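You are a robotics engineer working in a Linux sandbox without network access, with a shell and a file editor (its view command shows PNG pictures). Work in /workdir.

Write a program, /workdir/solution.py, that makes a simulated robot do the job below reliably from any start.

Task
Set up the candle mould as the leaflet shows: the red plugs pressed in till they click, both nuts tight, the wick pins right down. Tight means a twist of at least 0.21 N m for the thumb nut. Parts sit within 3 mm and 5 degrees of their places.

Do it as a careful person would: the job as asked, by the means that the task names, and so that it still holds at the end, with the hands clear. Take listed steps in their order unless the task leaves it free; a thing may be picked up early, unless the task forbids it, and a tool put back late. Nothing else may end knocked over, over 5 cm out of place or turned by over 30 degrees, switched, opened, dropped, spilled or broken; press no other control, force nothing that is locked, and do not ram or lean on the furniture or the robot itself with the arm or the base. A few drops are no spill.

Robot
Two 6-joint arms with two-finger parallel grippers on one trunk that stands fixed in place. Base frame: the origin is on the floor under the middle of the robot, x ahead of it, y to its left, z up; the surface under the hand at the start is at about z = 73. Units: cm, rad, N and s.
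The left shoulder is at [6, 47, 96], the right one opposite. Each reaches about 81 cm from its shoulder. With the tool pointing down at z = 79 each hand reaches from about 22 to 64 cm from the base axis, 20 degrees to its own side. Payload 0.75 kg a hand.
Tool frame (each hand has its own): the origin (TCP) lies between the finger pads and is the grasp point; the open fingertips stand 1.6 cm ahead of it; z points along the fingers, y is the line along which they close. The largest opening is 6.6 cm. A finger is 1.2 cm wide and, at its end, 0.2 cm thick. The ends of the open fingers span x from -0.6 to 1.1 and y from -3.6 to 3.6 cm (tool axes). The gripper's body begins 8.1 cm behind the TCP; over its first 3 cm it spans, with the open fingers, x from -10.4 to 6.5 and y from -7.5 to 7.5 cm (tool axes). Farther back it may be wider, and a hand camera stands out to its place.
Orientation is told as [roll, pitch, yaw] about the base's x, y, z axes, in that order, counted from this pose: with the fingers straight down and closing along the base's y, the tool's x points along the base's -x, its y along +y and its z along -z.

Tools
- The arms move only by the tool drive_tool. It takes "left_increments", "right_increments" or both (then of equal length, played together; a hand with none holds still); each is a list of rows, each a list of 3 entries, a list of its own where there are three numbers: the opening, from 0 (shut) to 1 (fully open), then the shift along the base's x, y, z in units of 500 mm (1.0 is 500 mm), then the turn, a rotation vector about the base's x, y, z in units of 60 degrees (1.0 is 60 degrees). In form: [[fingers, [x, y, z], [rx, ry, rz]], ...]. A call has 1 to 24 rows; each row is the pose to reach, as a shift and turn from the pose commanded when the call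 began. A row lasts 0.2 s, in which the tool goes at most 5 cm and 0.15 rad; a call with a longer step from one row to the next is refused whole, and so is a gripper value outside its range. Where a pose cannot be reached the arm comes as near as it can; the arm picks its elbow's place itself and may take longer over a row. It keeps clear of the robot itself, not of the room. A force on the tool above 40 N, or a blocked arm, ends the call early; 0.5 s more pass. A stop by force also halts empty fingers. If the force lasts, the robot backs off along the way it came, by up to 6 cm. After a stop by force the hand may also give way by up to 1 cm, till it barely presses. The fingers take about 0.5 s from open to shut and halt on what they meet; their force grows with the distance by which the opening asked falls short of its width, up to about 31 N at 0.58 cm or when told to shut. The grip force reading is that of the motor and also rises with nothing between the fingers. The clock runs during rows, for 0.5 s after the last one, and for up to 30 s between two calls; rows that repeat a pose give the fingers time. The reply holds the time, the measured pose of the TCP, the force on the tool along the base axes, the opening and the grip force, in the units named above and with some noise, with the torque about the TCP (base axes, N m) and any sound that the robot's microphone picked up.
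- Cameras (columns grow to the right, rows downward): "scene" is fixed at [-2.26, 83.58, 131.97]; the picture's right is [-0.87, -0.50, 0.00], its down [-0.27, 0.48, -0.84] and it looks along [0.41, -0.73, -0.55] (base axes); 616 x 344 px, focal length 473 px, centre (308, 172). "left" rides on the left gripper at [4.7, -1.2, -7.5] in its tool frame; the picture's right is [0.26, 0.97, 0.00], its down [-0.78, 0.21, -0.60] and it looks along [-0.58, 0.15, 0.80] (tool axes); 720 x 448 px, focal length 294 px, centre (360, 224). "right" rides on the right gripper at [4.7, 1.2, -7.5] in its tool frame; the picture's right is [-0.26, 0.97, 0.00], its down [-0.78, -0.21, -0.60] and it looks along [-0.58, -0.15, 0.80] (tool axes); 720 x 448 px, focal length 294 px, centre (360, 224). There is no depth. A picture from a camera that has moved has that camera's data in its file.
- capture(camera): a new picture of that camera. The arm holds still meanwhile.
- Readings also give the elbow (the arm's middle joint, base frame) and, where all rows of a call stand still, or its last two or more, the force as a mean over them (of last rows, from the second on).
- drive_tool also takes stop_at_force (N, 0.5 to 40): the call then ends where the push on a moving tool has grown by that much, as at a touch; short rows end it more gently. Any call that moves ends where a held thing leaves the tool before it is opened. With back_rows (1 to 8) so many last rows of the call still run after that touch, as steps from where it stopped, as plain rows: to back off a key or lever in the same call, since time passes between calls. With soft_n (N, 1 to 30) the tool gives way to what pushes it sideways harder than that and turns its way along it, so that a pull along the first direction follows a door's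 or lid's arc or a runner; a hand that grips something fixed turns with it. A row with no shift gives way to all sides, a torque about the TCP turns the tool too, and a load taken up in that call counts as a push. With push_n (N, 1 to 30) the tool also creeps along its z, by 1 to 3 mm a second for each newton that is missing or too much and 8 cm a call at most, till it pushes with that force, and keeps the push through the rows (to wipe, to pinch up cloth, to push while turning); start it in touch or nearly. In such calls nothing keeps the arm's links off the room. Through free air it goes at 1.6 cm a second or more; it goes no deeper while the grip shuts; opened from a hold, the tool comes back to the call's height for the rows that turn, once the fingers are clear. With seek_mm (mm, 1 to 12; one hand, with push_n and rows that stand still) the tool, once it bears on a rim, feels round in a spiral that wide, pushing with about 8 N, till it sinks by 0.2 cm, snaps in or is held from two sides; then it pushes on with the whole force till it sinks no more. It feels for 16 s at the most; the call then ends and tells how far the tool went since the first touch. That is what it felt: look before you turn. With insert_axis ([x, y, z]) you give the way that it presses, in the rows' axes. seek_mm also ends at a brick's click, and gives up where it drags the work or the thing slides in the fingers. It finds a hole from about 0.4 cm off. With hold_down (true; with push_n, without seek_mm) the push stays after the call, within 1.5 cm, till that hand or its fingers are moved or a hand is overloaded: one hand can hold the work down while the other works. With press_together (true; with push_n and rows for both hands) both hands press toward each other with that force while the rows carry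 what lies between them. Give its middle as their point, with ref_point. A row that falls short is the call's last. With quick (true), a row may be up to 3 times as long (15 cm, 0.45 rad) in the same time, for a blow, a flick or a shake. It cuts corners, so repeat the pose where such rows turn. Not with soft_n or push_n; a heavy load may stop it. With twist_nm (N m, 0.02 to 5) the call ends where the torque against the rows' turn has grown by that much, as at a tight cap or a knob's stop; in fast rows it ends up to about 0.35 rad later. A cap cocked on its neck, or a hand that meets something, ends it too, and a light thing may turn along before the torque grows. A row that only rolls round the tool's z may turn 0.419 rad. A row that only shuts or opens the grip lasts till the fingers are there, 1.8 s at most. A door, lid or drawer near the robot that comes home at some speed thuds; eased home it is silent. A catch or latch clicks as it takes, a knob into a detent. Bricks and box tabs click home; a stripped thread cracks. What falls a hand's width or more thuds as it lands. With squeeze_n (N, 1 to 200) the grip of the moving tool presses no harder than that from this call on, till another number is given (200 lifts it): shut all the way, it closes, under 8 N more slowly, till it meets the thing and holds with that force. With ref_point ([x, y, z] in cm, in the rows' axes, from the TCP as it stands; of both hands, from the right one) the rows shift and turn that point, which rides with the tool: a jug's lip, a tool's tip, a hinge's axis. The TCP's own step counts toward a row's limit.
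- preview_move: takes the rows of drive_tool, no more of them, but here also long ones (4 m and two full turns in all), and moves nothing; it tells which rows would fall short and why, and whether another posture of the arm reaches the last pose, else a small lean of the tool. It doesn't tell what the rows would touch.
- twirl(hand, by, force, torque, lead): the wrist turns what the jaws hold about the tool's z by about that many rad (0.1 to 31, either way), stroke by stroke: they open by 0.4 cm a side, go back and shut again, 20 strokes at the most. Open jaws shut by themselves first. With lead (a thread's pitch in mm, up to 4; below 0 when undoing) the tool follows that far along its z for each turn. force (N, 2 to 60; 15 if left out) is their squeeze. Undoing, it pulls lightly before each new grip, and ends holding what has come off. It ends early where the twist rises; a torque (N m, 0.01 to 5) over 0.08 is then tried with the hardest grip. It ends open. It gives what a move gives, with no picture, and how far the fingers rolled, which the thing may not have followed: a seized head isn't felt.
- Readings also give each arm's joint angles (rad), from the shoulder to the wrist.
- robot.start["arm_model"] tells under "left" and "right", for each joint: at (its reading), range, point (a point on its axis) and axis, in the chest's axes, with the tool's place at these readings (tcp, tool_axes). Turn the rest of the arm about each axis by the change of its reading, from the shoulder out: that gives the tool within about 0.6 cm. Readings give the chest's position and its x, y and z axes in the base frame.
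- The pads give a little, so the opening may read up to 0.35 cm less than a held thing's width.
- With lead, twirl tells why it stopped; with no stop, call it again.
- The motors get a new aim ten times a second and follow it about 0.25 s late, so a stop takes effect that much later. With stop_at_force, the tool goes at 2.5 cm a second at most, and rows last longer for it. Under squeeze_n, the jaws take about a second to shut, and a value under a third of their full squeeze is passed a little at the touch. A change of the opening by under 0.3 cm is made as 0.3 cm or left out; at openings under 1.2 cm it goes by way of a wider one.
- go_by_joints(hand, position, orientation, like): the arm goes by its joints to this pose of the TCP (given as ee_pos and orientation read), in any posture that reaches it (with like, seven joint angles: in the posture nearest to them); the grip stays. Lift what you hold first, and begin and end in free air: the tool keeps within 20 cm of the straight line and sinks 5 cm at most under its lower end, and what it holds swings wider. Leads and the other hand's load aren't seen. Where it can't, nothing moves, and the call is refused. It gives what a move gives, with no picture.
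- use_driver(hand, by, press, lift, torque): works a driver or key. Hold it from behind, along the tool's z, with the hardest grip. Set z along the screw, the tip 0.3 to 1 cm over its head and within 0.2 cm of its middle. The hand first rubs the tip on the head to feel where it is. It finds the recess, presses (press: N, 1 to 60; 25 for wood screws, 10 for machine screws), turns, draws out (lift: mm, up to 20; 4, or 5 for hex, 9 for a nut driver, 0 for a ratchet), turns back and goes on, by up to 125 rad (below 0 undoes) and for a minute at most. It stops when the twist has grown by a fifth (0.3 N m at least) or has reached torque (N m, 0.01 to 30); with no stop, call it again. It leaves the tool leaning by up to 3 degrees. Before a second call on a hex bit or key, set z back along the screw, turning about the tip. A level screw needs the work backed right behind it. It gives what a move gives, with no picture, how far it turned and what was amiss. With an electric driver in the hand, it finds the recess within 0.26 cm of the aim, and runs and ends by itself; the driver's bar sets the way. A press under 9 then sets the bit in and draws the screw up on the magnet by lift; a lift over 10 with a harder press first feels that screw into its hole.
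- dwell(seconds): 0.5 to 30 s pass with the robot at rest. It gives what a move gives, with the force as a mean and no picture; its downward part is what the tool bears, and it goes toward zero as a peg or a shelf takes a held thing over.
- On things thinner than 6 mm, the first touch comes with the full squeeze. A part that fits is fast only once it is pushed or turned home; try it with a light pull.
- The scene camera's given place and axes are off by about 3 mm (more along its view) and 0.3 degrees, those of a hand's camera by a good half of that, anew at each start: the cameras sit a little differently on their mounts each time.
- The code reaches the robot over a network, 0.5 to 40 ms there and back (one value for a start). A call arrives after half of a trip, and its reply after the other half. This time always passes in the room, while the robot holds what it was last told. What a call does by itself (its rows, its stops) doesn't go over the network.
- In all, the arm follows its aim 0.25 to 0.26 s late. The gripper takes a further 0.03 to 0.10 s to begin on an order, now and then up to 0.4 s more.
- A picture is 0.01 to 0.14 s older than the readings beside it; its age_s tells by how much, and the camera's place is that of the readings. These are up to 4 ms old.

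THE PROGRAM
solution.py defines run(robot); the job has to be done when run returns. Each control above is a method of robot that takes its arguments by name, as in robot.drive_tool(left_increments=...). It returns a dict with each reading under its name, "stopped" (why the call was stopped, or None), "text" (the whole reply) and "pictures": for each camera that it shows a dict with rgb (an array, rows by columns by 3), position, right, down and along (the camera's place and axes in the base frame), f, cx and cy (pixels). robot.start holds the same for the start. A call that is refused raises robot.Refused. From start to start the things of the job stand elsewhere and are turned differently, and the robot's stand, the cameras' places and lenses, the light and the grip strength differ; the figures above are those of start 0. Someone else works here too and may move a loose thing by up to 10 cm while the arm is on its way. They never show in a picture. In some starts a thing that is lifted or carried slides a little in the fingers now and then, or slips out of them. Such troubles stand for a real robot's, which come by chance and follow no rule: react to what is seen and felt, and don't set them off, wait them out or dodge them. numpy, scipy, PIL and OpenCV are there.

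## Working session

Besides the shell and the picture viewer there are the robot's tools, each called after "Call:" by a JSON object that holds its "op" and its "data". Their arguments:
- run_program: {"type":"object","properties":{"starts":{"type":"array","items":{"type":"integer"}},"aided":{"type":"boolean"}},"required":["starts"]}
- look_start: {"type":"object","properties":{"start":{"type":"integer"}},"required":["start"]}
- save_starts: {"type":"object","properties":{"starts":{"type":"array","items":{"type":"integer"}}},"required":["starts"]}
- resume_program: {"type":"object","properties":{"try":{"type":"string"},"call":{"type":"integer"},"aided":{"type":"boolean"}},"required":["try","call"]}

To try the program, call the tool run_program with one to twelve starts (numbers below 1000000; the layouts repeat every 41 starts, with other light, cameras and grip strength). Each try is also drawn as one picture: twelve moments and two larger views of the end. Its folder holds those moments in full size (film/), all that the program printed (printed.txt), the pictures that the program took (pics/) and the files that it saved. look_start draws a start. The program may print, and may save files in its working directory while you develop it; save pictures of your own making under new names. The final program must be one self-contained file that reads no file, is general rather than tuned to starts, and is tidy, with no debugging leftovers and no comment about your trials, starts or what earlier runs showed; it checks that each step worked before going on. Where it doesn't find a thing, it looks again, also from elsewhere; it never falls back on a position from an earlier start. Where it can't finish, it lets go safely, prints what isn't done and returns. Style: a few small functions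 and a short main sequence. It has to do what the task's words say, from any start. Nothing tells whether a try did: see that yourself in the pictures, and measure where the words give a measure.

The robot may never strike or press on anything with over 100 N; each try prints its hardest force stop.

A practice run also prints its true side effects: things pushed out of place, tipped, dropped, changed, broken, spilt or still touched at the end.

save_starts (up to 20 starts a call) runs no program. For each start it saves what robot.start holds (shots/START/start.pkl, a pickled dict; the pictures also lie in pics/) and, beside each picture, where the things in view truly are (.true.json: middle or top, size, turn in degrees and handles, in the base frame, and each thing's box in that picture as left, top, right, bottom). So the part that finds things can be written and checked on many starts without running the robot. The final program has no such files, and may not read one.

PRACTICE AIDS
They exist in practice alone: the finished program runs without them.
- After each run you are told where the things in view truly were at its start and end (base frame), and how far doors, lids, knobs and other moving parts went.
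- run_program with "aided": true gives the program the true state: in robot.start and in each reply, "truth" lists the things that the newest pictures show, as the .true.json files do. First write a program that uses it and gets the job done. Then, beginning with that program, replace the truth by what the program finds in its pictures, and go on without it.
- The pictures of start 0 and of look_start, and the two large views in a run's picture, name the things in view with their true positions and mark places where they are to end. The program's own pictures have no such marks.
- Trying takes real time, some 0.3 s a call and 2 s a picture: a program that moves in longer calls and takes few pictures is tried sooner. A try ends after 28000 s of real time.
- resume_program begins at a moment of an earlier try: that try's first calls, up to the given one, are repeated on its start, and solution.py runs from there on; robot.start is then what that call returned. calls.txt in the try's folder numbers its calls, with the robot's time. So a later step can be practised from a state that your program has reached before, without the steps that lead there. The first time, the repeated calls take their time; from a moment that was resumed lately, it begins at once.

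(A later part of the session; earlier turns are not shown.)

Call:
{"op": "run_program", "data": {"starts": [289,294,298,314,322,287,292,295,301,305,316,320]}}

```text
start 289: the program ran to its end; ended at 1528 s after 745 calls; force stops 0; side effects: none; picture: runs/043_start289/film.png
truly, at the start (base frame, cm): pouring pan middle [29.4, -10.4, 73.7], turned -95.0 degrees; wick bar middle [37.4, -12.3, 73.6], turned -94.0 degrees; mould tube middle [36.4, -33.0, 77.2], turned -47.0 degrees; wick pin middle [53.2, -24.5, 80.0], turned -90.0 degrees; mould tube middle [45.7, -42.4, 77.2], turned -138.0 degrees; wick pin middle [53.2, -27.9, 80.0], turned -90.0 degrees; mould tube middle [46.5, -33.6, 77.2], turned 174.0 degrees; wick pin middle [53.2, -31.3, 80.0], turned -90.0 degrees; mould tube middle [51.6, -13.3, 77.2], turned -38.0 degrees; wick pin middle [53.2, -34.7, 80.0], turned -90.0 degrees; rubber plug middle [28.1, 22.0, 74.2], turned 19.0 degrees; rubber plug middle [32.0, 7.7, 74.2], turned -77.0 degrees; rubber plug middle [35.7, 22.0, 74.2], turned 72.0 degrees; rubber plug middle [32.3, 15.7, 74.2], turned -86.0 degrees; thumb nut middle [49.3, 22.0, 73.7], turned 171.0 degrees; thumb nut middle [53.3, 14.8, 73.7], turned 153.0 degrees
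truly, at the end (base frame, cm): pouring pan middle [45.2, -5.0, 84.8], turned 90.0 degrees; wick bar middle [45.2, -5.1, 86.1], turned -90.0 degrees; mould tube middle [45.2, 2.5, 79.8], turned -32.0 degrees; wick pin middle [45.3, 2.4, 82.1], turned -29.0 degrees; mould tube middle [45.2, -12.5, 79.8], turned -66.0 degrees; wick pin middle [45.3, -2.5, 82.1], turned -28.0 degrees; mould tube middle [45.2, -7.6, 79.8], turned -147.0 degrees; wick pin middle [45.2, -7.5, 82.1], turned -64.0 degrees; mould tube middle [45.2, -2.5, 79.8], turned -38.0 degrees; rubber plug middle [45.2, -2.5, 75.4], turned 99.0 degrees; rubber plug middle [45.2, -7.5, 75.4], turned -148.0 degrees; rubber plug middle [45.2, 2.5, 75.4], turned 117.0 degrees; rubber plug middle [45.2, -12.5, 75.4], turned -180.0 degrees; thumb nut middle [45.2, 6.8, 87.4], turned 74.0 degrees; tea packet middle [28.7, -54.0, 73.9], turned -90.0 degrees; beeswax tealight middle [37.7, -54.5, 73.8], turned -90.0 degrees
Trying again, since a plug does not go into its place.
The candle mould is set up.

start 294: the program ran to its end; ended at 1560 s after 701 calls; force stops 0; side effects: none; picture: runs/043_start294/film.png
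truly, at the start (base frame, cm): pouring pan middle [32.3, -7.2, 73.7], turned -95.0 degrees; wick bar middle [41.8, 2.7, 73.6], turned -98.0 degrees; mould tube middle [55.1, -9.8, 77.2], turned -169.0 degrees; wick pin middle [58.2, -14.5, 80.0], turned -90.0 degrees; mould tube middle [35.3, -26.0, 77.2], turned 14.0 degrees; wick pin middle [58.2, -17.9, 80.0], turned -90.0 degrees; mould tube middle [50.6, -35.2, 77.2], turned 130.0 degrees; wick pin middle [58.2, -21.3, 80.0], turned -90.0 degrees; mould tube middle [56.4, -1.5, 77.2], turned -108.0 degrees; wick pin middle [58.2, -24.7, 80.0], turned -90.0 degrees; rubber plug middle [36.1, 33.6, 74.2], turned -93.0 degrees; rubber plug middle [33.9, 25.5, 74.2], turned -89.0 degrees; rubber plug middle [45.7, 35.2, 74.2], turned -12.0 degrees; rubber plug middle [33.0, 14.1, 74.2], turned -136.0 degrees; thumb nut middle [52.8, 31.7, 73.7], turned 140.0 degrees; thumb nut middle [48.7, 25.8, 73.7], turned -96.0 degrees
truly, at the end (base frame, cm): pouring pan middle [50.2, 5.0, 84.8], turned -90.0 degrees; wick bar middle [50.1, 5.0, 86.1], turned -90.0 degrees; mould tube middle [50.2, -2.5, 79.8], turned -138.0 degrees; wick pin middle [50.2, 2.5, 82.1], turned -48.0 degrees; mould tube middle [50.2, 7.5, 79.8], turned -6.0 degrees; wick pin middle [50.1, -2.5, 82.1], turned -49.0 degrees; mould tube middle [50.1, 2.5, 79.8], turned 139.0 degrees; wick pin middle [50.2, 7.5, 82.1], turned -102.0 degrees; mould tube middle [50.3, 12.5, 79.8], turned -151.0 degrees; wick pin middle [50.1, 12.5, 82.1], turned -107.0 degrees; rubber plug middle [50.2, 7.5, 75.4], turned -123.0 degrees; rubber plug middle [50.2, -2.5, 75.4], turned -75.0 degrees; rubber plug middle [50.2, 12.5, 75.4], turned 26.0 degrees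; rubber plug middle [50.2, 2.5, 75.4], turned -129.0 degrees; thumb nut middle [50.2, 16.8, 87.4], turned 54.0 degrees; thumb nut middle [50.2, -6.8, 87.4], turned -153.0 degrees
The candle mould is set up.

start 298: the program ran to its end; ended at 1415 s after 643 calls; force stops 0; side effects: none; picture: runs/043_start298/film.png
truly, at the start (base frame, cm): pouring pan middle [27.4, -3.6, 73.7], turned -94.0 degrees; wick bar middle [37.3, 2.4, 73.6], turned 100.0 degrees; mould tube middle [53.0, -38.6, 77.2], turned 103.0 degrees; wick pin middle [53.2, -19.5, 80.0], turned -90.0 degrees; mould tube middle [32.9, -30.0, 77.2], turned -34.0 degrees; wick pin middle [53.2, -22.9, 80.0], turned -90.0 degrees; mould tube middle [36.5, -21.4, 77.2], turned -84.0 degrees; wick pin middle [53.2, -26.3, 80.0], turned -90.0 degrees; mould tube middle [51.7, -12.8, 77.2], turned -179.0 degrees; wick pin middle [53.2, -29.7, 80.0], turned -90.0 degrees; rubber plug middle [26.8, 27.3, 74.2], turned 90.0 degrees; rubber plug middle [32.7, 28.7, 74.2], turned 80.0 degrees; rubber plug middle [41.7, 31.1, 74.2], turned -132.0 degrees; rubber plug middle [50.0, 16.4, 74.2], turned -59.0 degrees; thumb nut middle [47.7, 29.2, 73.7], turned 173.0 degrees; thumb nut middle [50.9, 23.3, 73.7], turned -16.0 degrees
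truly, at the end (base frame, cm): pouring pan middle [45.1, 0.0, 84.8], turned -90.0 degrees; wick bar middle [45.2, 0.0, 86.1], turned 90.0 degrees; mould tube middle [45.2, -7.5, 79.8], turned 175.0 degrees; wick pin middle [45.2, 7.6, 82.1], turned -27.0 degrees; mould tube middle [45.3, 2.5, 79.8], turned 34.0 degrees; wick pin middle [45.2, 2.5, 82.1], turned -29.0 degrees; mould tube middle [45.2, 7.5, 79.8], turned -22.0 degrees; wick pin middle [45.2, -2.4, 82.1], turned -30.0 degrees; mould tube middle [45.2, -2.6, 79.8], turned 120.0 degrees; wick pin middle [45.2, -7.5, 82.1], turned -66.0 degrees; rubber plug middle [45.2, -2.5, 75.4], turned 144.0 degrees; rubber plug middle [45.2, 2.5, 75.4], turned 60.0 degrees; rubber plug middle [45.2, 7.5, 75.4], turned -59.0 degrees; rubber plug middle [45.2, -7.5, 75.4], turned -39.0 degrees; thumb nut middle [45.2, 11.8, 87.4], turned 108.0 degrees; tea packet middle [28.7, -49.0, 73.9], turned -90.0 degrees
Trying again, since a plug is not where it was.
The candle mould is set up.

start 314: the program ran to its end; ended at 1400 s after 643 calls; force stops 0; side effects: none; picture: runs/043_start314/film.png
truly, at the start (base frame, cm): pouring pan middle [30.0, 0.3, 73.7], turned 79.0 degrees; wick bar middle [52.9, 16.3, 73.6], turned 88.0 degrees; mould tube middle [37.5, -26.5, 77.2], turned -73.0 degrees; wick pin middle [53.2, -19.5, 80.0], turned -90.0 degrees; mould tube middle [51.2, -10.8, 77.2], turned -114.0 degrees; wick pin middle [53.2, -22.9, 80.0], turned -90.0 degrees; mould tube middle [30.8, -21.8, 77.2], turned -52.0 degrees; wick pin middle [53.2, -26.3, 80.0], turned -90.0 degrees; mould tube middle [43.7, -23.4, 77.2], turned 120.0 degrees; wick pin middle [53.2, -29.7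, 80.0], turned -90.0 degrees; rubber plug middle [28.3, 29.6, 74.2], turned -80.0 degrees; rubber plug middle [25.6, 19.4, 74.2], turned 177.0 degrees; rubber plug middle [35.1, 30.8, 74.2], turned -96.0 degrees; rubber plug middle [37.1, 18.3, 74.2], turned 110.0 degrees; thumb nut middle [41.1, 27.5, 73.7], turned -130.0 degrees; thumb nut middle [47.1, 23.1, 73.7], turned 54.0 degrees
truly, at the end (base frame, cm): pouring pan middle [45.3, 0.0, 84.8], turned 90.0 degrees; wick bar middle [45.2, 0.1, 86.1], turned 90.0 degrees; mould tube middle [45.2, -2.5, 79.8], turned -57.0 degrees; wick pin middle [45.3, 7.6, 82.1], turned -30.0 degrees; mould tube middle [45.2, -7.5, 79.8], turned -96.0 degrees; wick pin middle [45.2, 2.5, 82.1], turned -30.0 degrees; mould tube middle [45.3, 2.4, 79.8], turned -34.0 degrees; wick pin middle [45.2, -2.5, 82.1], turned -30.0 degrees; mould tube middle [45.2, 7.5, 79.8], turned 178.0 degrees; wick pin middle [45.1, -7.5, 82.1], turned -42.0 degrees; rubber plug middle [45.2, 2.5, 75.4], turned -93.0 degrees; rubber plug middle [45.2, -2.5, 75.4], turned -132.0 degrees; rubber plug middle [45.2, 7.5, 75.4], turned 12.0 degrees; rubber plug middle [45.2, -7.5, 75.4], turned 144.0 degrees; thumb nut middle [45.2, 11.8, 87.4], turned 137.0 degrees; thumb nut middle [45.2, -11.8, 87.4], turned 2.0 degrees
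Trying again, since a plug is not where it was.
The candle mould is set up.

start 322: the program ran to its end; ended at 1448 s after 681 calls; force stops 0; side effects: none; picture: runs/043_start322/film.png
truly, at the start (base frame, cm): pouring pan middle [27.1, 2.9, 73.7], turned -88.0 degrees; wick bar middle [32.9, 1.8, 73.6], turned -90.0 degrees; mould tube middle [50.7, 8.1, 77.2], turned -8.0 degrees; wick pin middle [53.2, -14.5, 80.0], turned -90.0 degrees; mould tube middle [41.3, -10.3, 77.2], turned -22.0 degrees; wick pin middle [53.2, -17.9, 80.0], turned -90.0 degrees; mould tube middle [30.7, -19.5, 77.2], turned -67.0 degrees; wick pin middle [53.2, -21.3, 80.0], turned -90.0 degrees; mould tube middle [42.8, -27.1, 77.2], turned 163.0 degrees; wick pin middle [53.2, -24.7, 80.0], turned -90.0 degrees; rubber plug middle [30.4, 32.1, 74.2], turned -62.0 degrees; rubber plug middle [27.8, 23.9, 74.2], turned 96.0 degrees; rubber plug middle [47.9, 30.0, 74.2], turned 70.0 degrees; rubber plug middle [38.5, 26.2, 74.2], turned -107.0 degrees; thumb nut middle [55.4, 30.0, 73.7], turned -154.0 degrees; thumb nut middle [52.0, 18.8, 73.7], turned 72.0 degrees
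truly, at the end (base frame, cm): pouring pan middle [45.2, 4.9, 84.8], turned -90.0 degrees; wick bar middle [45.3, 4.9, 86.1], turned -90.0 degrees; mould tube middle [45.2, 7.4, 79.8], turned -24.0 degrees; wick pin middle [45.3, 7.4, 82.1], turned -35.0 degrees; mould tube middle [45.2, 12.5, 79.8], turned -77.0 degrees; wick pin middle [45.3, 2.5, 82.1], turned -33.0 degrees; mould tube middle [45.2, 2.5, 79.8], turned -63.0 degrees; mould tube middle [45.2, -2.5, 79.8], turned -141.0 degrees; wick pin middle [45.3, 12.4, 82.1], turned -95.0 degrees; rubber plug middle [45.2, 7.5, 75.4], turned -20.0 degrees; rubber plug middle [45.2, 12.5, 75.4], turned -159.0 degrees; rubber plug middle [45.2, 2.5, 75.4], turned 44.0 degrees; rubber plug middle [45.2, -2.5, 75.4], turned -137.0 degrees; thumb nut middle [45.2, 16.8, 87.4], turned 149.0 degrees; tea packet middle [28.7, -44.0, 73.9], turned -90.0 degrees; beeswax tealight middle [37.7, -44.5, 73.8], turned -90.0 degrees
Trying again, since a plug is not where it was.
The candle mould is set up.

start 287: the program ran to its end; ended at 1892 s after 850 calls; force stops 0; side effects: none; picture: runs/043_start287/film.png
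truly, at the start (base frame, cm): pouring pan middle [31.5, 11.0, 73.7], turned -97.0 degrees; wick bar middle [44.0, 12.5, 73.6], turned 92.0 degrees; mould tube middle [45.6, -23.7, 77.2], turned 6.0 degrees; wick pin middle [58.2, -9.5, 80.0], turned -90.0 degrees; mould tube middle [49.3, -15.2, 77.2], turned 97.0 degrees; wick pin middle [58.2, -12.9, 80.0], turned -90.0 degrees; mould tube middle [33.0, -19.9, 77.2], turned 145.0 degrees; wick pin middle [58.2, -16.3, 80.0], turned -90.0 degrees; mould tube middle [56.8, 13.0, 77.2], turned -106.0 degrees; wick pin middle [58.2, -19.7, 80.0], turned -90.0 degrees; rubber plug middle [32.9, 40.2, 74.2], turned -1.0 degrees; rubber plug middle [30.2, 31.3, 74.2], turned -100.0 degrees; rubber plug middle [49.9, 32.3, 74.2], turned 154.0 degrees; rubber plug middle [40.4, 33.9, 74.2], turned -95.0 degrees; thumb nut middle [59.5, 41.9, 73.7], turned -148.0 degrees; thumb nut middle [56.2, 29.2, 73.7], turned -164.0 degrees
truly, at the end (base frame, cm): pouring pan middle [50.1, 10.1, 84.8], turned 90.0 degrees; wick bar middle [50.1, 10.0, 86.1], turned -90.0 degrees; mould tube middle [50.2, 7.5, 79.8], turned -11.0 degrees; wick pin middle [50.2, 17.4, 82.1], turned -42.0 degrees; mould tube middle [50.2, 2.6, 79.8], turned 109.0 degrees; wick pin middle [50.2, 7.5, 82.1], turned -35.0 degrees; mould tube middle [50.2, 12.5, 79.8], turned 129.0 degrees; wick pin middle [50.2, 2.6, 82.1], turned -72.0 degrees; mould tube middle [50.2, 17.5, 79.8], turned -155.0 degrees; wick pin middle [50.2, 12.5, 82.1], turned -99.0 degrees; rubber plug middle [50.2, 17.5, 75.4], turned -7.0 degrees; rubber plug middle [50.2, 12.5, 75.4], turned -93.0 degrees; rubber plug middle [50.2, 2.5, 75.4], turned 114.0 degrees; rubber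 plug middle [50.2, 7.5, 75.4], turned -117.0 degrees; thumb nut middle [50.2, 21.8, 87.4], turned 89.0 degrees; tea packet middle [33.7, -39.0, 73.9], turned -90.0 degrees
Trying again, since stopped in row 8 (left hand): the held thing left the tool; the commanded pose is now the measured one.
Trying again, since stopped in row 3 (left hand): the held thing left the tool; the commanded pose is now the measured one.
The candle mould is set up.

start 292: the program ran to its end; ended at 1652 s after 777 calls; force stops 0; side effects: none; picture: runs/043_start292/film.png
truly, at the start (base frame, cm): pouring pan middle [34.1, 0.0, 73.7], turned -91.0 degrees; wick bar middle [40.2, 0.0, 73.6], turned -90.0 degrees; mould tube middle [39.6, -29.7, 77.2], turned 164.0 degrees; wick pin middle [58.2, -19.5, 80.0], turned -90.0 degrees; mould tube middle [43.1, -23.3, 77.2], turned -105.0 degrees; wick pin middle [58.2, -22.9, 80.0], turned -90.0 degrees; mould tube middle [44.7, -3.2, 77.2], turned -14.0 degrees; wick pin middle [58.2, -26.3, 80.0], turned -90.0 degrees; mould tube middle [56.2, -9.1, 77.2], turned -79.0 degrees; wick pin middle [58.2, -29.7, 80.0], turned -90.0 degrees; rubber plug middle [32.7, 28.5, 74.2], turned -3.0 degrees; rubber plug middle [32.4, 19.3, 74.2], turned -73.0 degrees; rubber plug middle [43.5, 27.4, 74.2], turned 127.0 degrees; rubber plug middle [42.7, 19.1, 74.2], turned 178.0 degrees; thumb nut middle [56.4, 24.4, 73.7], turned 29.0 degrees; thumb nut middle [56.7, 3.3, 73.7], turned -117.0 degrees
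truly, at the end (base frame, cm): pouring pan middle [50.3, 0.1, 84.8], turned -90.0 degrees; wick bar middle [50.2, 0.0, 86.1], turned -90.0 degrees; mould tube middle [50.3, -7.5, 79.8], turned -146.0 degrees; wick pin middle [50.3, 2.6, 82.1], turned -33.0 degrees; mould tube middle [50.2, 7.5, 79.8], turned -63.0 degrees; wick pin middle [50.3, -2.5, 82.1], turned -33.0 degrees; mould tube middle [50.2, -2.5, 79.8], turned -18.0 degrees; wick pin middle [50.2, -7.5, 82.1], turned -46.0 degrees; mould tube middle [50.2, 2.5, 79.8], turned -140.0 degrees; wick pin middle [50.2, 7.4, 82.1], turned -95.0 degrees; rubber plug middle [50.2, 7.5, 75.4], turned 79.0 degrees; rubber plug middle [50.2, -7.5, 75.4], turned -143.0 degrees; rubber plug middle [50.2, 2.5, 75.4], turned 95.0 degrees; rubber plug middle [50.2, -2.5, 75.4], turned 116.0 degrees; thumb nut middle [50.2, 11.8, 87.4], turned -84.0 degrees; thumb nut middle [50.2, -11.8, 87.4], turned 105.0 degrees
Trying again, since out of the left arm's reach.
The candle mould is set up.

start 295: the program ran to its end; ended at 1475 s after 679 calls; force stops 0; side effects: none; picture: runs/043_start295/film.png
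truly, at the start (base frame, cm): pouring pan middle [26.5, -4.0, 73.7], turned -90.0 degrees; wick bar middle [34.2, -3.9, 73.6], turned -96.0 degrees; mould tube middle [42.0, -33.5, 77.2], turned 156.0 degrees; wick pin middle [53.2, -19.5, 80.0], turned -90.0 degrees; mould tube middle [35.3, -27.7, 77.2], turned 163.0 degrees; wick pin middle [53.2, -22.9, 80.0], turned -90.0 degrees; mould tube middle [50.8, -3.0, 77.2], turned -13.0 degrees; wick pin middle [53.2, -26.3, 80.0], turned -90.0 degrees; mould tube middle [46.1, -25.7, 77.2], turned 57.0 degrees; wick pin middle [53.2, -29.7, 80.0], turned -90.0 degrees; rubber plug middle [30.1, 29.0, 74.2], turned -11.0 degrees; rubber plug middle [24.0, 20.2, 74.2], turned -89.0 degrees; rubber plug middle [50.3, 21.5, 74.2], turned -73.0 degrees; rubber plug middle [31.5, 19.4, 74.2], turned -20.0 degrees; thumb nut middle [49.2, 30.0, 73.7], turned -65.0 degrees; thumb nut middle [50.4, 6.2, 73.7], turned -111.0 degrees
truly, at the end (base frame, cm): pouring pan middle [45.2, -0.1, 84.8], turned -90.0 degrees; wick bar middle [45.3, 0.1, 86.1], turned -90.0 degrees; mould tube middle [45.2, -7.5, 79.8], turned -156.0 degrees; wick pin middle [45.3, 7.6, 82.1], turned -30.0 degrees; mould tube middle [45.2, -2.5, 79.8], turned -180.0 degrees; wick pin middle [45.2, 2.5, 82.1], turned -30.0 degrees; mould tube middle [45.2, 2.6, 79.8], turned 19.0 degrees; wick pin middle [45.2, -2.5, 82.1], turned -30.0 degrees; mould tube middle [45.2, 7.5, 79.8], turned 47.0 degrees; wick pin middle [45.2, -7.5, 82.1], turned -42.0 degrees; rubber plug middle [45.2, 2.5, 75.4], turned -23.0 degrees; rubber plug middle [45.2, 7.5, 75.4], turned 59.0 degrees; rubber plug middle [45.2, -7.5, 75.4], turned -85.0 degrees; rubber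 plug middle [45.2, -2.5, 75.4], turned -2.0 degrees; thumb nut middle [45.2, 11.8, 87.4], turned -148.0 degrees; thumb nut middle [45.2, -11.8, 87.4], turned 123.0 degrees
The candle mould is set up.

start 301: the program ran to its end; ended at 1676 s after 781 calls; force stops 0; side effects: none; picture: runs/043_start301/film.png
truly, at the start (base frame, cm): pouring pan middle [37.5, -1.3, 73.7], turned -80.0 degrees; wick bar middle [40.6, -31.5, 73.6], turned -89.0 degrees; mould tube middle [55.8, -16.9, 77.2], turned 18.0 degrees; wick pin middle [58.2, -24.5, 80.0], turned -90.0 degrees; mould tube middle [31.1, -25.6, 77.2], turned 83.0 degrees; wick pin middle [58.2, -27.9, 80.0], turned -90.0 degrees; mould tube middle [46.2, -35.8, 77.2], turned 3.0 degrees; wick pin middle [58.2, -31.3, 80.0], turned -90.0 degrees; mould tube middle [33.6, -33.2, 77.2], turned -2.0 degrees; wick pin middle [58.2, -34.7, 80.0], turned -90.0 degrees; rubber plug middle [36.4, 24.2, 74.2], turned -166.0 degrees; rubber plug middle [36.7, 17.8, 74.2], turned -86.0 degrees; rubber plug middle [43.2, 23.6, 74.2], turned -157.0 degrees; rubber plug middle [56.3, 12.0, 74.2], turned -64.0 degrees; thumb nut middle [50.5, 22.3, 73.7], turned 104.0 degrees; thumb nut middle [58.0, -2.3, 73.7], turned 154.0 degrees
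truly, at the end (base frame, cm): pouring pan middle [50.1, -5.0, 84.8], turned -90.0 degrees; wick bar middle [50.2, -4.9, 86.1], turned 90.0 degrees; mould tube middle [50.2, -12.5, 79.8], turned 30.0 degrees; wick pin middle [50.1, 2.5, 82.1], turned -53.0 degrees; mould tube middle [50.2, -2.5, 79.8], turned 111.0 degrees; wick pin middle [50.2, -2.3, 82.1], turned -30.0 degrees; mould tube middle [50.2, -7.5, 79.8], turned 53.0 degrees; wick pin middle [50.3, -7.5, 82.1], turned -29.0 degrees; mould tube middle [50.2, 2.5, 79.8], turned 56.0 degrees; wick pin middle [50.2, -12.5, 82.1], turned -52.0 degrees; rubber plug middle [50.2, 2.5, 75.4], turned -102.0 degrees; rubber plug middle [50.2, -12.5, 75.4], turned -153.0 degrees; rubber plug middle [50.2, -2.5, 75.4], turned -86.0 degrees; rubber plug middle [50.2, -7.5, 75.4], turned -31.0 degrees; thumb nut middle [50.2, 6.8, 87.4], turned 18.0 degrees; thumb nut middle [50.2, -16.8, 87.4], turned 117.0 degrees
Trying again, since stopped in row 5 (right hand): the held thing left the tool; the commanded pose is now the measured one.
The candle mould is set up.

start 305: the program ran to its end; ended at 1797 s after 832 calls; force stops 0; side effects: none; picture: runs/043_start305/film.png
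truly, at the start (base frame, cm): pouring pan middle [35.8, 1.9, 73.7], turned -90.0 degrees; wick bar middle [61.5, 17.9, 73.6], turned 96.0 degrees; mould tube middle [54.9, -43.2, 77.2], turned -169.0 degrees; wick pin middle [63.2, -19.5, 80.0], turned -90.0 degrees; mould tube middle [48.4, -10.3, 77.2], turned 12.0 degrees; wick pin middle [63.2, -22.9, 80.0], turned -90.0 degrees; mould tube middle [45.1, -4.5, 77.2], turned 163.0 degrees; wick pin middle [63.2, -26.3, 80.0], turned -90.0 degrees; mould tube middle [44.8, -28.9, 77.2], turned 143.0 degrees; wick pin middle [63.2, -29.7, 80.0], turned -90.0 degrees; rubber plug middle [37.6, 27.4, 74.2], turned -110.0 degrees; rubber plug middle [41.7, 20.2, 74.2], turned -85.0 degrees; rubber plug middle [52.8, 30.4, 74.2], turned -116.0 degrees; rubber plug middle [48.3, 9.6, 74.2], turned 159.0 degrees; thumb nut middle [53.2, 21.7, 73.7], turned 176.0 degrees; thumb nut middle [48.1, 17.8, 73.7], turned 173.0 degrees
truly, at the end (base frame, cm): pouring pan middle [55.3, 0.0, 84.8], turned -90.0 degrees; wick bar middle [55.1, 0.0, 86.1], turned 90.0 degrees; mould tube middle [55.2, -7.5, 79.8], turned -93.0 degrees; wick pin middle [55.2, 2.6, 82.1], turned -34.0 degrees; mould tube middle [55.1, -2.5, 79.8], turned -22.0 degrees; wick pin middle [55.2, -2.4, 82.1], turned -34.0 degrees; mould tube middle [55.2, 2.5, 79.8], turned 151.0 degrees; wick pin middle [55.2, -7.4, 82.1], turned -75.0 degrees; mould tube middle [55.2, 7.5, 79.8], turned 166.0 degrees; wick pin middle [55.2, 7.6, 82.1], turned -109.0 degrees; rubber plug middle [55.2, 2.5, 75.4], turned -58.0 degrees; rubber plug middle [55.2, -2.5, 75.4], turned -23.0 degrees; rubber plug middle [55.2, 7.5, 75.4], turned -36.0 degrees; rubber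 plug middle [55.2, -7.5, 75.4], turned 96.0 degrees; thumb nut middle [55.2, 11.8, 87.4], turned 113.0 degrees; thumb nut middle [55.2, -11.8, 87.4], turned 65.0 degrees
Trying again, since stopped in row 4 (left hand): the held thing left the tool; the commanded pose is now the measured one.
The candle mould is set up.

start 316: the program ran to its end; ended at 1364 s after 626 calls; force stops 0; side effects: none; picture: runs/043_start316/film.png
truly, at the start (base frame, cm): pouring pan middle [21.2, 2.6, 73.7], turned -92.0 degrees; wick bar middle [31.4, 4.5, 73.6], turned -100.0 degrees; mould tube middle [30.0, -25.0, 77.2], turned -146.0 degrees; wick pin middle [48.2, -14.5, 80.0], turned -90.0 degrees; mould tube middle [33.2, -17.7, 77.2], turned 144.0 degrees; wick pin middle [48.2, -17.9, 80.0], turned -90.0 degrees; mould tube middle [47.0, 7.1, 77.2], turned -57.0 degrees; wick pin middle [48.2, -21.3, 80.0], turned -90.0 degrees; mould tube middle [40.4, -19.4, 77.2], turned -36.0 degrees; wick pin middle [48.2, -24.7, 80.0], turned -90.0 degrees; rubber plug middle [20.4, 30.8, 74.2], turned 61.0 degrees; rubber plug middle [20.4, 20.8, 74.2], turned 104.0 degrees; rubber plug middle [39.5, 33.1, 74.2], turned -39.0 degrees; rubber plug middle [28.6, 25.9, 74.2], turned -64.0 degrees; thumb nut middle [47.2, 33.5, 73.7], turned 115.0 degrees; thumb nut middle [41.2, 26.3, 73.7], turned 76.0 degrees
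truly, at the end (base frame, cm): pouring pan middle [40.3, 4.9, 84.8], turned -90.0 degrees; wick bar middle [40.2, 5.0, 86.1], turned 90.0 degrees; mould tube middle [40.2, -2.6, 79.8], turned -112.0 degrees; wick pin middle [40.2, 12.5, 82.1], turned -56.0 degrees; mould tube middle [40.2, 7.6, 79.8], turned 168.0 degrees; wick pin middle [40.2, 7.6, 82.1], turned -18.0 degrees; mould tube middle [40.2, 12.5, 79.8], turned -94.0 degrees; wick pin middle [40.2, 2.6, 82.1], turned -18.0 degrees; mould tube middle [40.2, 2.5, 79.8], turned -19.0 degrees; wick pin middle [40.2, -2.4, 82.1], turned -53.0 degrees; rubber plug middle [40.2, 12.5, 75.4], turned -31.0 degrees; rubber plug middle [40.2, 7.5, 75.4], turned -105.0 degrees; rubber plug middle [40.2, 2.5, 75.4], turned -67.0 degrees; rubber plug middle [40.2, -2.5, 75.4], turned -50.0 degrees; thumb nut middle [40.2, 16.8, 87.4], turned 25.0 degrees; thumb nut middle [40.2, -6.8, 87.4], turned -4.0 degrees
The candle mould is set up.

start 320: the program ran to its end; ended at 1525 s after 710 calls; force stops 0; side effects: none; picture: runs/043_start320/film.png
truly, at the start (base frame, cm): pouring pan middle [32.8, -5.3, 73.7], turned -96.0 degrees; wick bar middle [44.3, -2.6, 73.6], turned 85.0 degrees; mould tube middle [55.9, -3.6, 77.2], turned 106.0 degrees; wick pin middle [58.2, -24.5, 80.0], turned -90.0 degrees; mould tube middle [31.0, -31.0, 77.2], turned 111.0 degrees; wick pin middle [58.2, -27.9, 80.0], turned -90.0 degrees; mould tube middle [44.5, -24.6, 77.2], turned -15.0 degrees; wick pin middle [58.2, -31.3, 80.0], turned -90.0 degrees; mould tube middle [38.0, -25.7, 77.2], turned -98.0 degrees; wick pin middle [58.2, -34.7, 80.0], turned -90.0 degrees; rubber plug middle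 [33.1, 20.7, 74.2], turned -94.0 degrees; rubber plug middle [34.7, 13.9, 74.2], turned 40.0 degrees; rubber plug middle [42.0, 21.0, 74.2], turned -100.0 degrees; rubber plug middle [49.6, 20.5, 74.2], turned -98.0 degrees; thumb nut middle [56.6, 16.0, 73.7], turned -101.0 degrees; thumb nut middle [47.0, 14.7, 73.7], turned -114.0 degrees
truly, at the end (base frame, cm): pouring pan middle [50.2, -5.0, 84.8], turned -90.0 degrees; wick bar middle [50.2, -4.9, 86.1], turned -90.0 degrees; mould tube middle [50.2, -12.5, 79.8], turned 91.0 degrees; wick pin middle [50.1, 2.5, 82.1], turned -41.0 degrees; mould tube middle [50.2, -7.6, 79.8], turned 128.0 degrees; wick pin middle [50.2, -2.5, 82.1], turned -29.0 degrees; mould tube middle [50.2, 2.5, 79.8], turned 51.0 degrees; wick pin middle [50.3, -7.4, 82.1], turned -28.0 degrees; mould tube middle [50.2, -2.6, 79.8], turned -88.0 degrees; wick pin middle [50.2, -12.5, 82.1], turned -52.0 degrees; rubber plug middle [50.2, -12.5, 75.4], turned -37.0 degrees; rubber plug middle [50.2, -2.5, 75.4], turned -58.0 degrees; rubber plug middle [50.2, -7.5, 75.4], turned -144.0 degrees; thumb nut middle [50.2, 6.8, 87.4], turned -138.0 degrees; tea packet middle [33.7, -54.0, 73.9], turned -90.0 degrees; beeswax tealight middle [42.7, -54.5, 73.8], turned -90.0 degrees
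The candle mould is set up.
```

```bash
cd /workdir; python3 - <<'E'
import glob,os,cv2,numpy as np
for name,starts in (('a',[289,322,320]),('b',[298,287])):
    rows=[]
    for s in starts:
        fs=sorted(glob.glob(f'runs/043_start{s}/pics/*.png'),key=lambda f:int(os.path.basename(f).split('_')[0]))
        print(s,[os.path.basename(f) for f in fs[-14:]], sorted(os.listdir(f'runs/043_start{s}/film'))[-4:])
E
```

```text
289 ['729_right.png', '736_left.png', '737_right.png', '750_right.png', '753_right.png', '760_left.png', '761_right.png', '774_right.png', '777_right.png', '785_left.png', '786_right.png', '798_right.png', '801_left.png', '804_right.png'] ['08_909s.png', '09_1064s.png', '10_1310s.png', '11_1528s.png']
322 ['643_right.png', '664_right.png', '667_right.png', '675_left.png', '676_right.png', '696_right.png', '699_right.png', '707_left.png', '708_right.png', '720_left.png', '721_right.png', '732_right.png', '736_left.png', '739_right.png'] ['08_896s.png', '09_1048s.png', '10_1291s.png', '11_1448s.png']
320 ['689_right.png', '696_left.png', '697_right.png', '713_right.png', '716_right.png', '723_left.png', '724_right.png', '737_right.png', '740_right.png', '749_left.png', '750_right.png', '762_right.png', '766_left.png', '769_right.png'] ['08_917s.png', '09_1078s.png', '10_1329s.png', '11_1525s.png']
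298 ['622_right.png', '630_left.png', '631_right.png', '643_right.png', '646_right.png', '654_left.png', '655_right.png', '668_right.png', '671_right.png', '679_left.png', '680_right.png', '691_right.png', '696_left.png', '699_right.png'] ['08_921s.png', '09_1078s.png', '10_1260s.png', '11_1415s.png']
287 ['816_right.png', '826_left.png', '827_right.png', '845_right.png', '848_right.png', '856_left.png', '857_right.png', '872_right.png', '875_right.png', '884_left.png', '885_right.png', '904_right.png', '908_left.png', '911_right.png'] ['08_1066s.png', '09_1320s.png', '10_1545s.png', '11_1892s.png']
```

View /workdir/runs/043_start289/film.png

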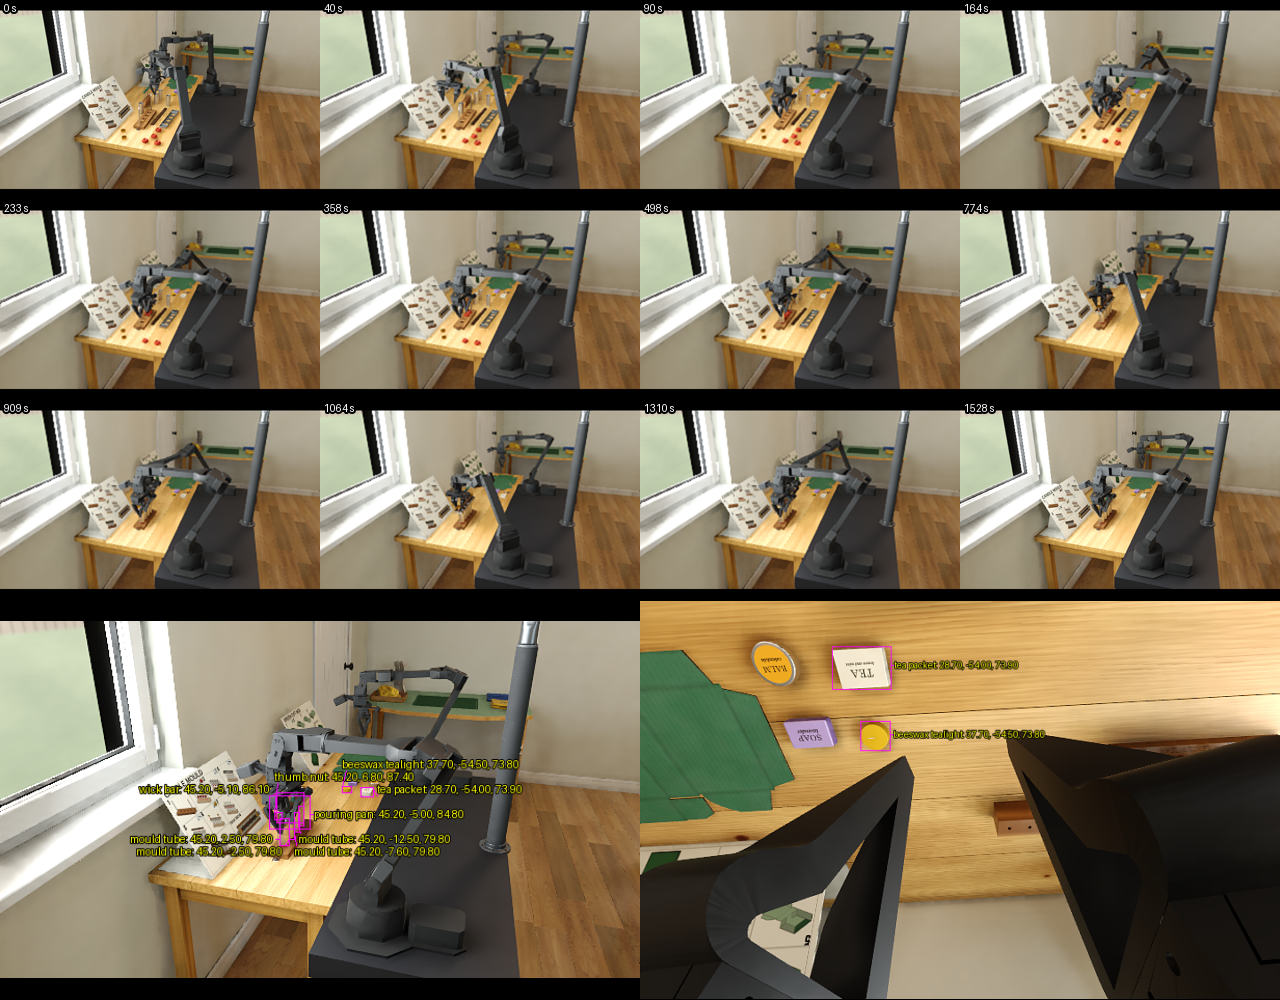

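View /workdir/runs/043_start322/film.png

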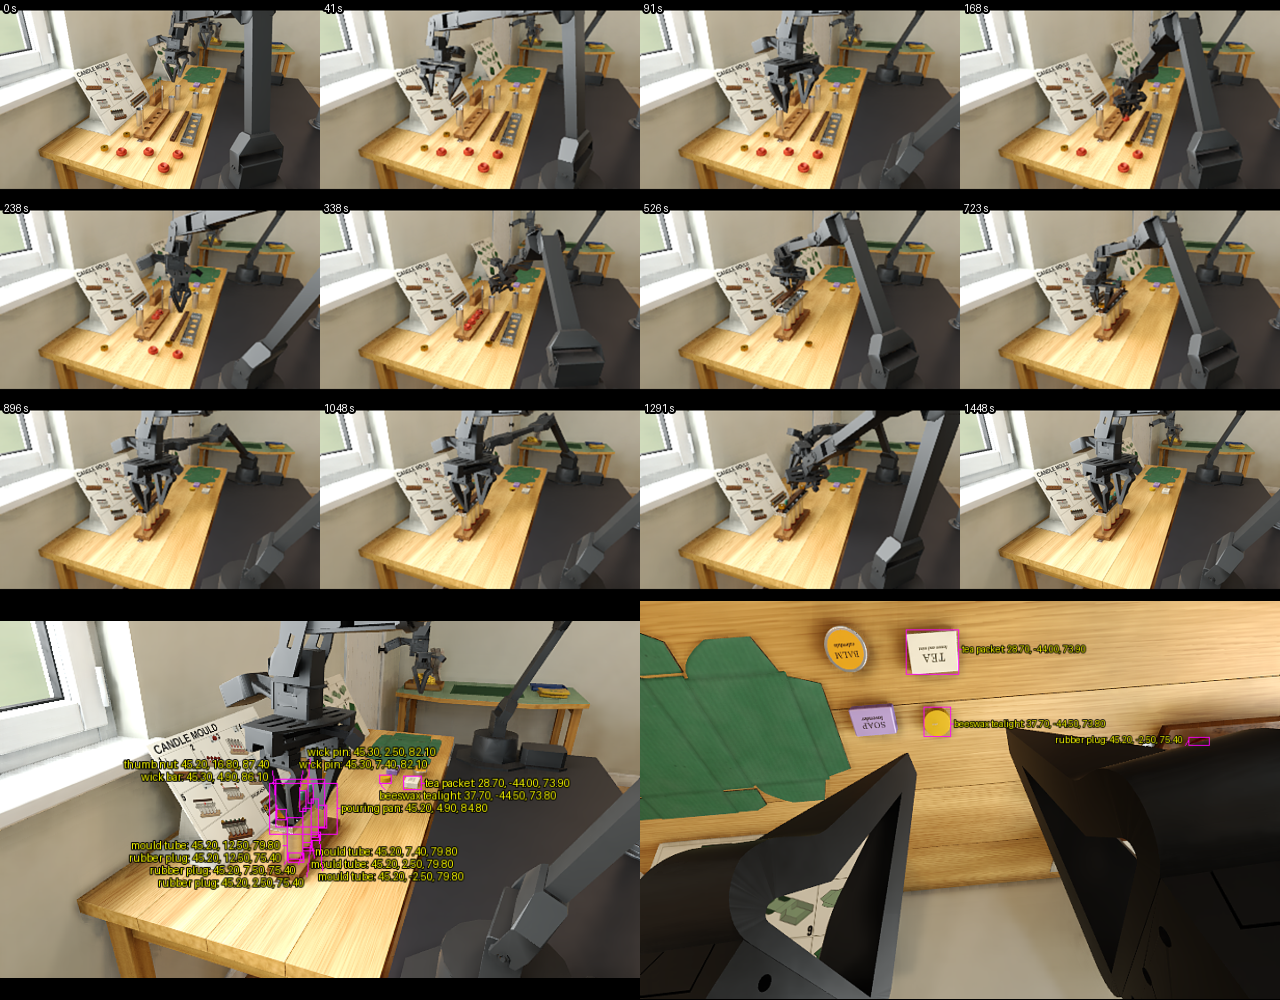

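```bash
cd /workdir; python3 - <<'E'
import glob,os,cv2,numpy as np
for name,starts in (('a',[289,322,320]),('b',[298,287])):
    rows=[]
    for s in starts:
        fs=sorted(glob.glob(f'runs/043_start{s}/pics/*.png'),key=lambda f:int(os.path.basename(f).split('_')[0]))[-2:]
        ims=[]
        for f in fs:
            im=cv2.imread(f); cv2.putText(im,f'{s} '+os.path.basename(f)[:-4],(5,22),0,.7,(0,255,255),2); ims.append(im)
        rows.append(np.hstack(ims))
    cv2.imwrite(f'v/end_{name}.png',np.vstack(rows))
E
```

```text
(no output)
```

View /workdir/v/end_a.png

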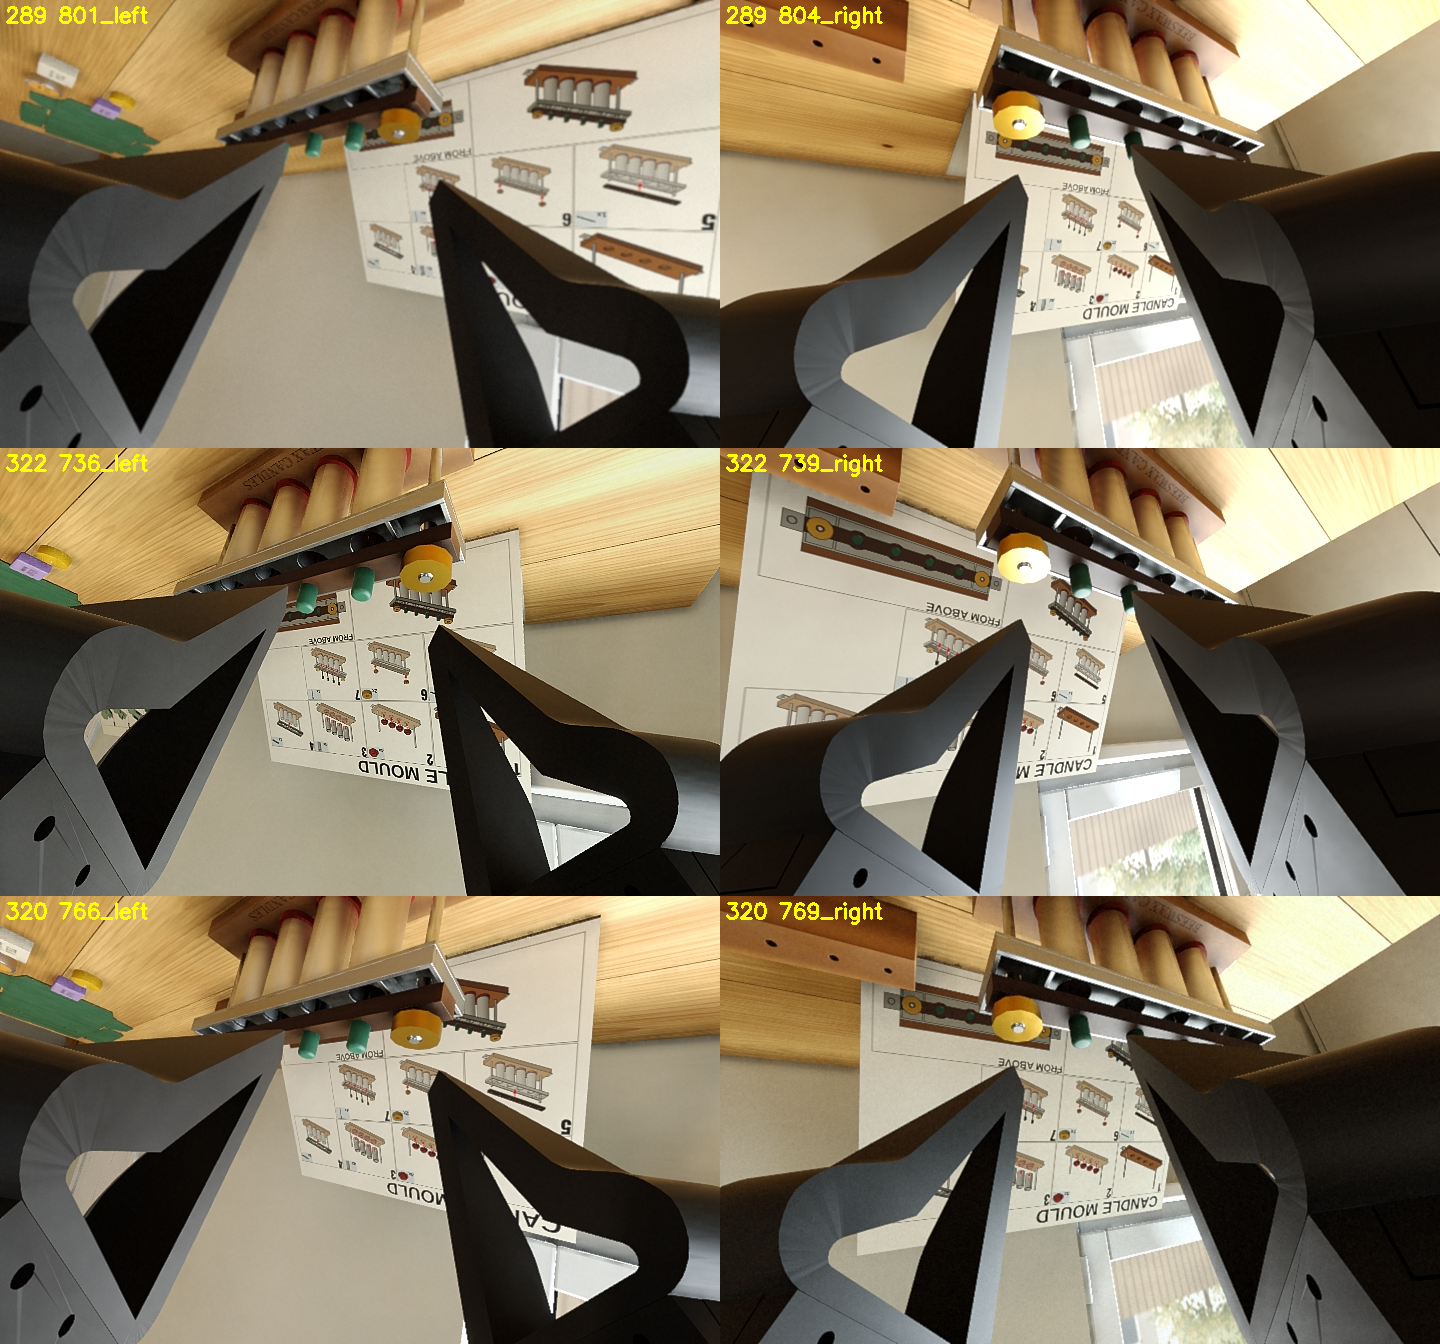

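View /workdir/v/end_b.png

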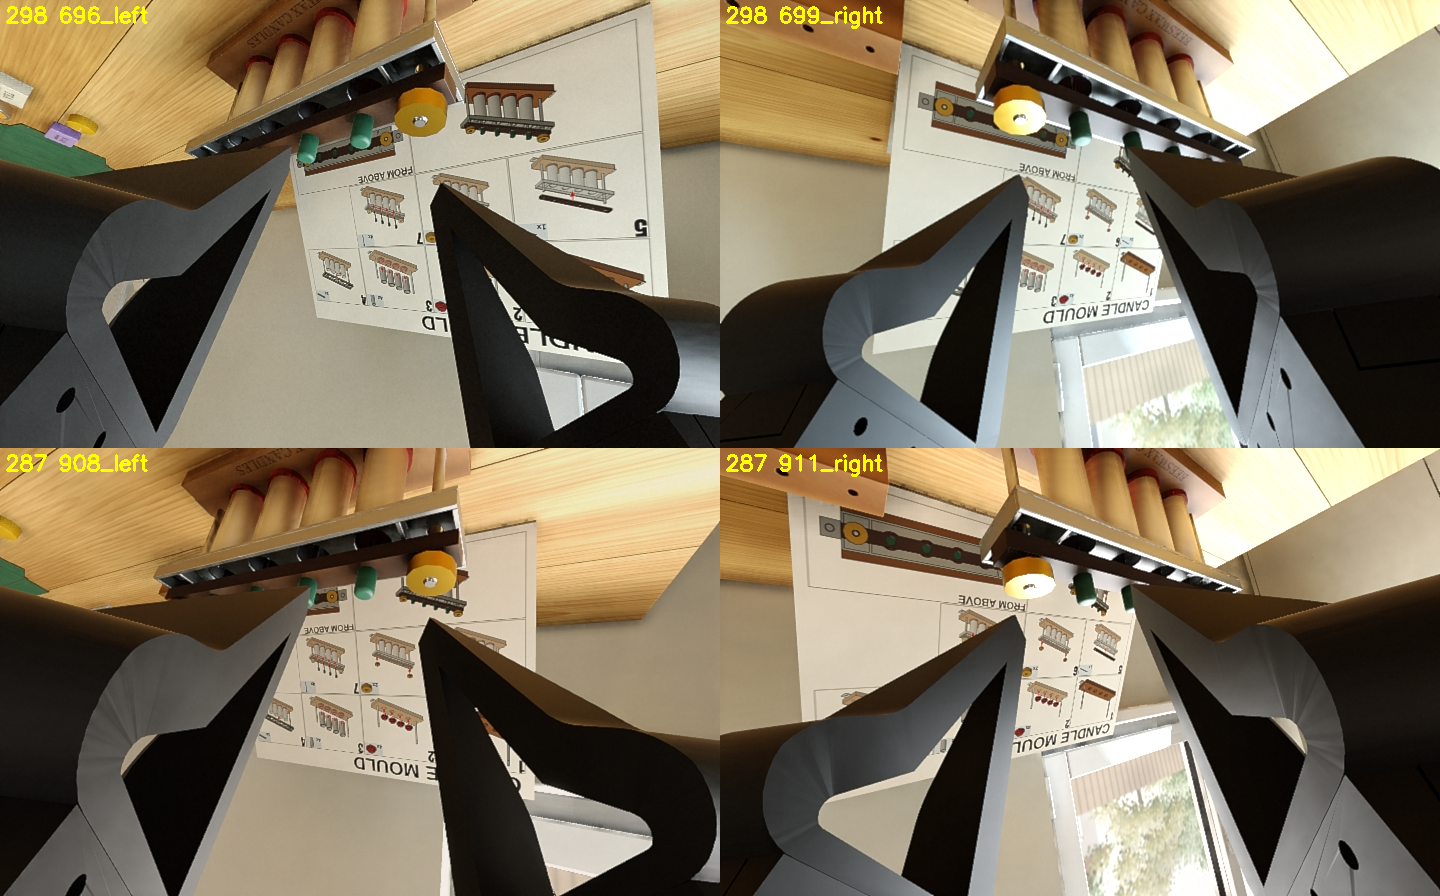

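```bash
cd /workdir; cmp solution.py runs/043_start320/solution.py && cmp solution.py runs/041_start206/solution.py && echo identical; cat runs/04[13]_start*/printed.txt | grep -v '^$' | sed 's/row [0-9]* ([a-z]* hand)/row/' | sort | uniq -c
```

```text
identical
     24 The candle mould is set up.
      1 Trying again, since a bar is not where it was.
      1 Trying again, since a plug does not go into its place.
      4 Trying again, since a plug is not where it was.
      1 Trying again, since out of the left arm's reach.
      7 Trying again, since stopped in row: the held thing left the tool; the commanded pose is now the measured one.
      2 Trying again, since the fingers got no good hold of a plug.
```

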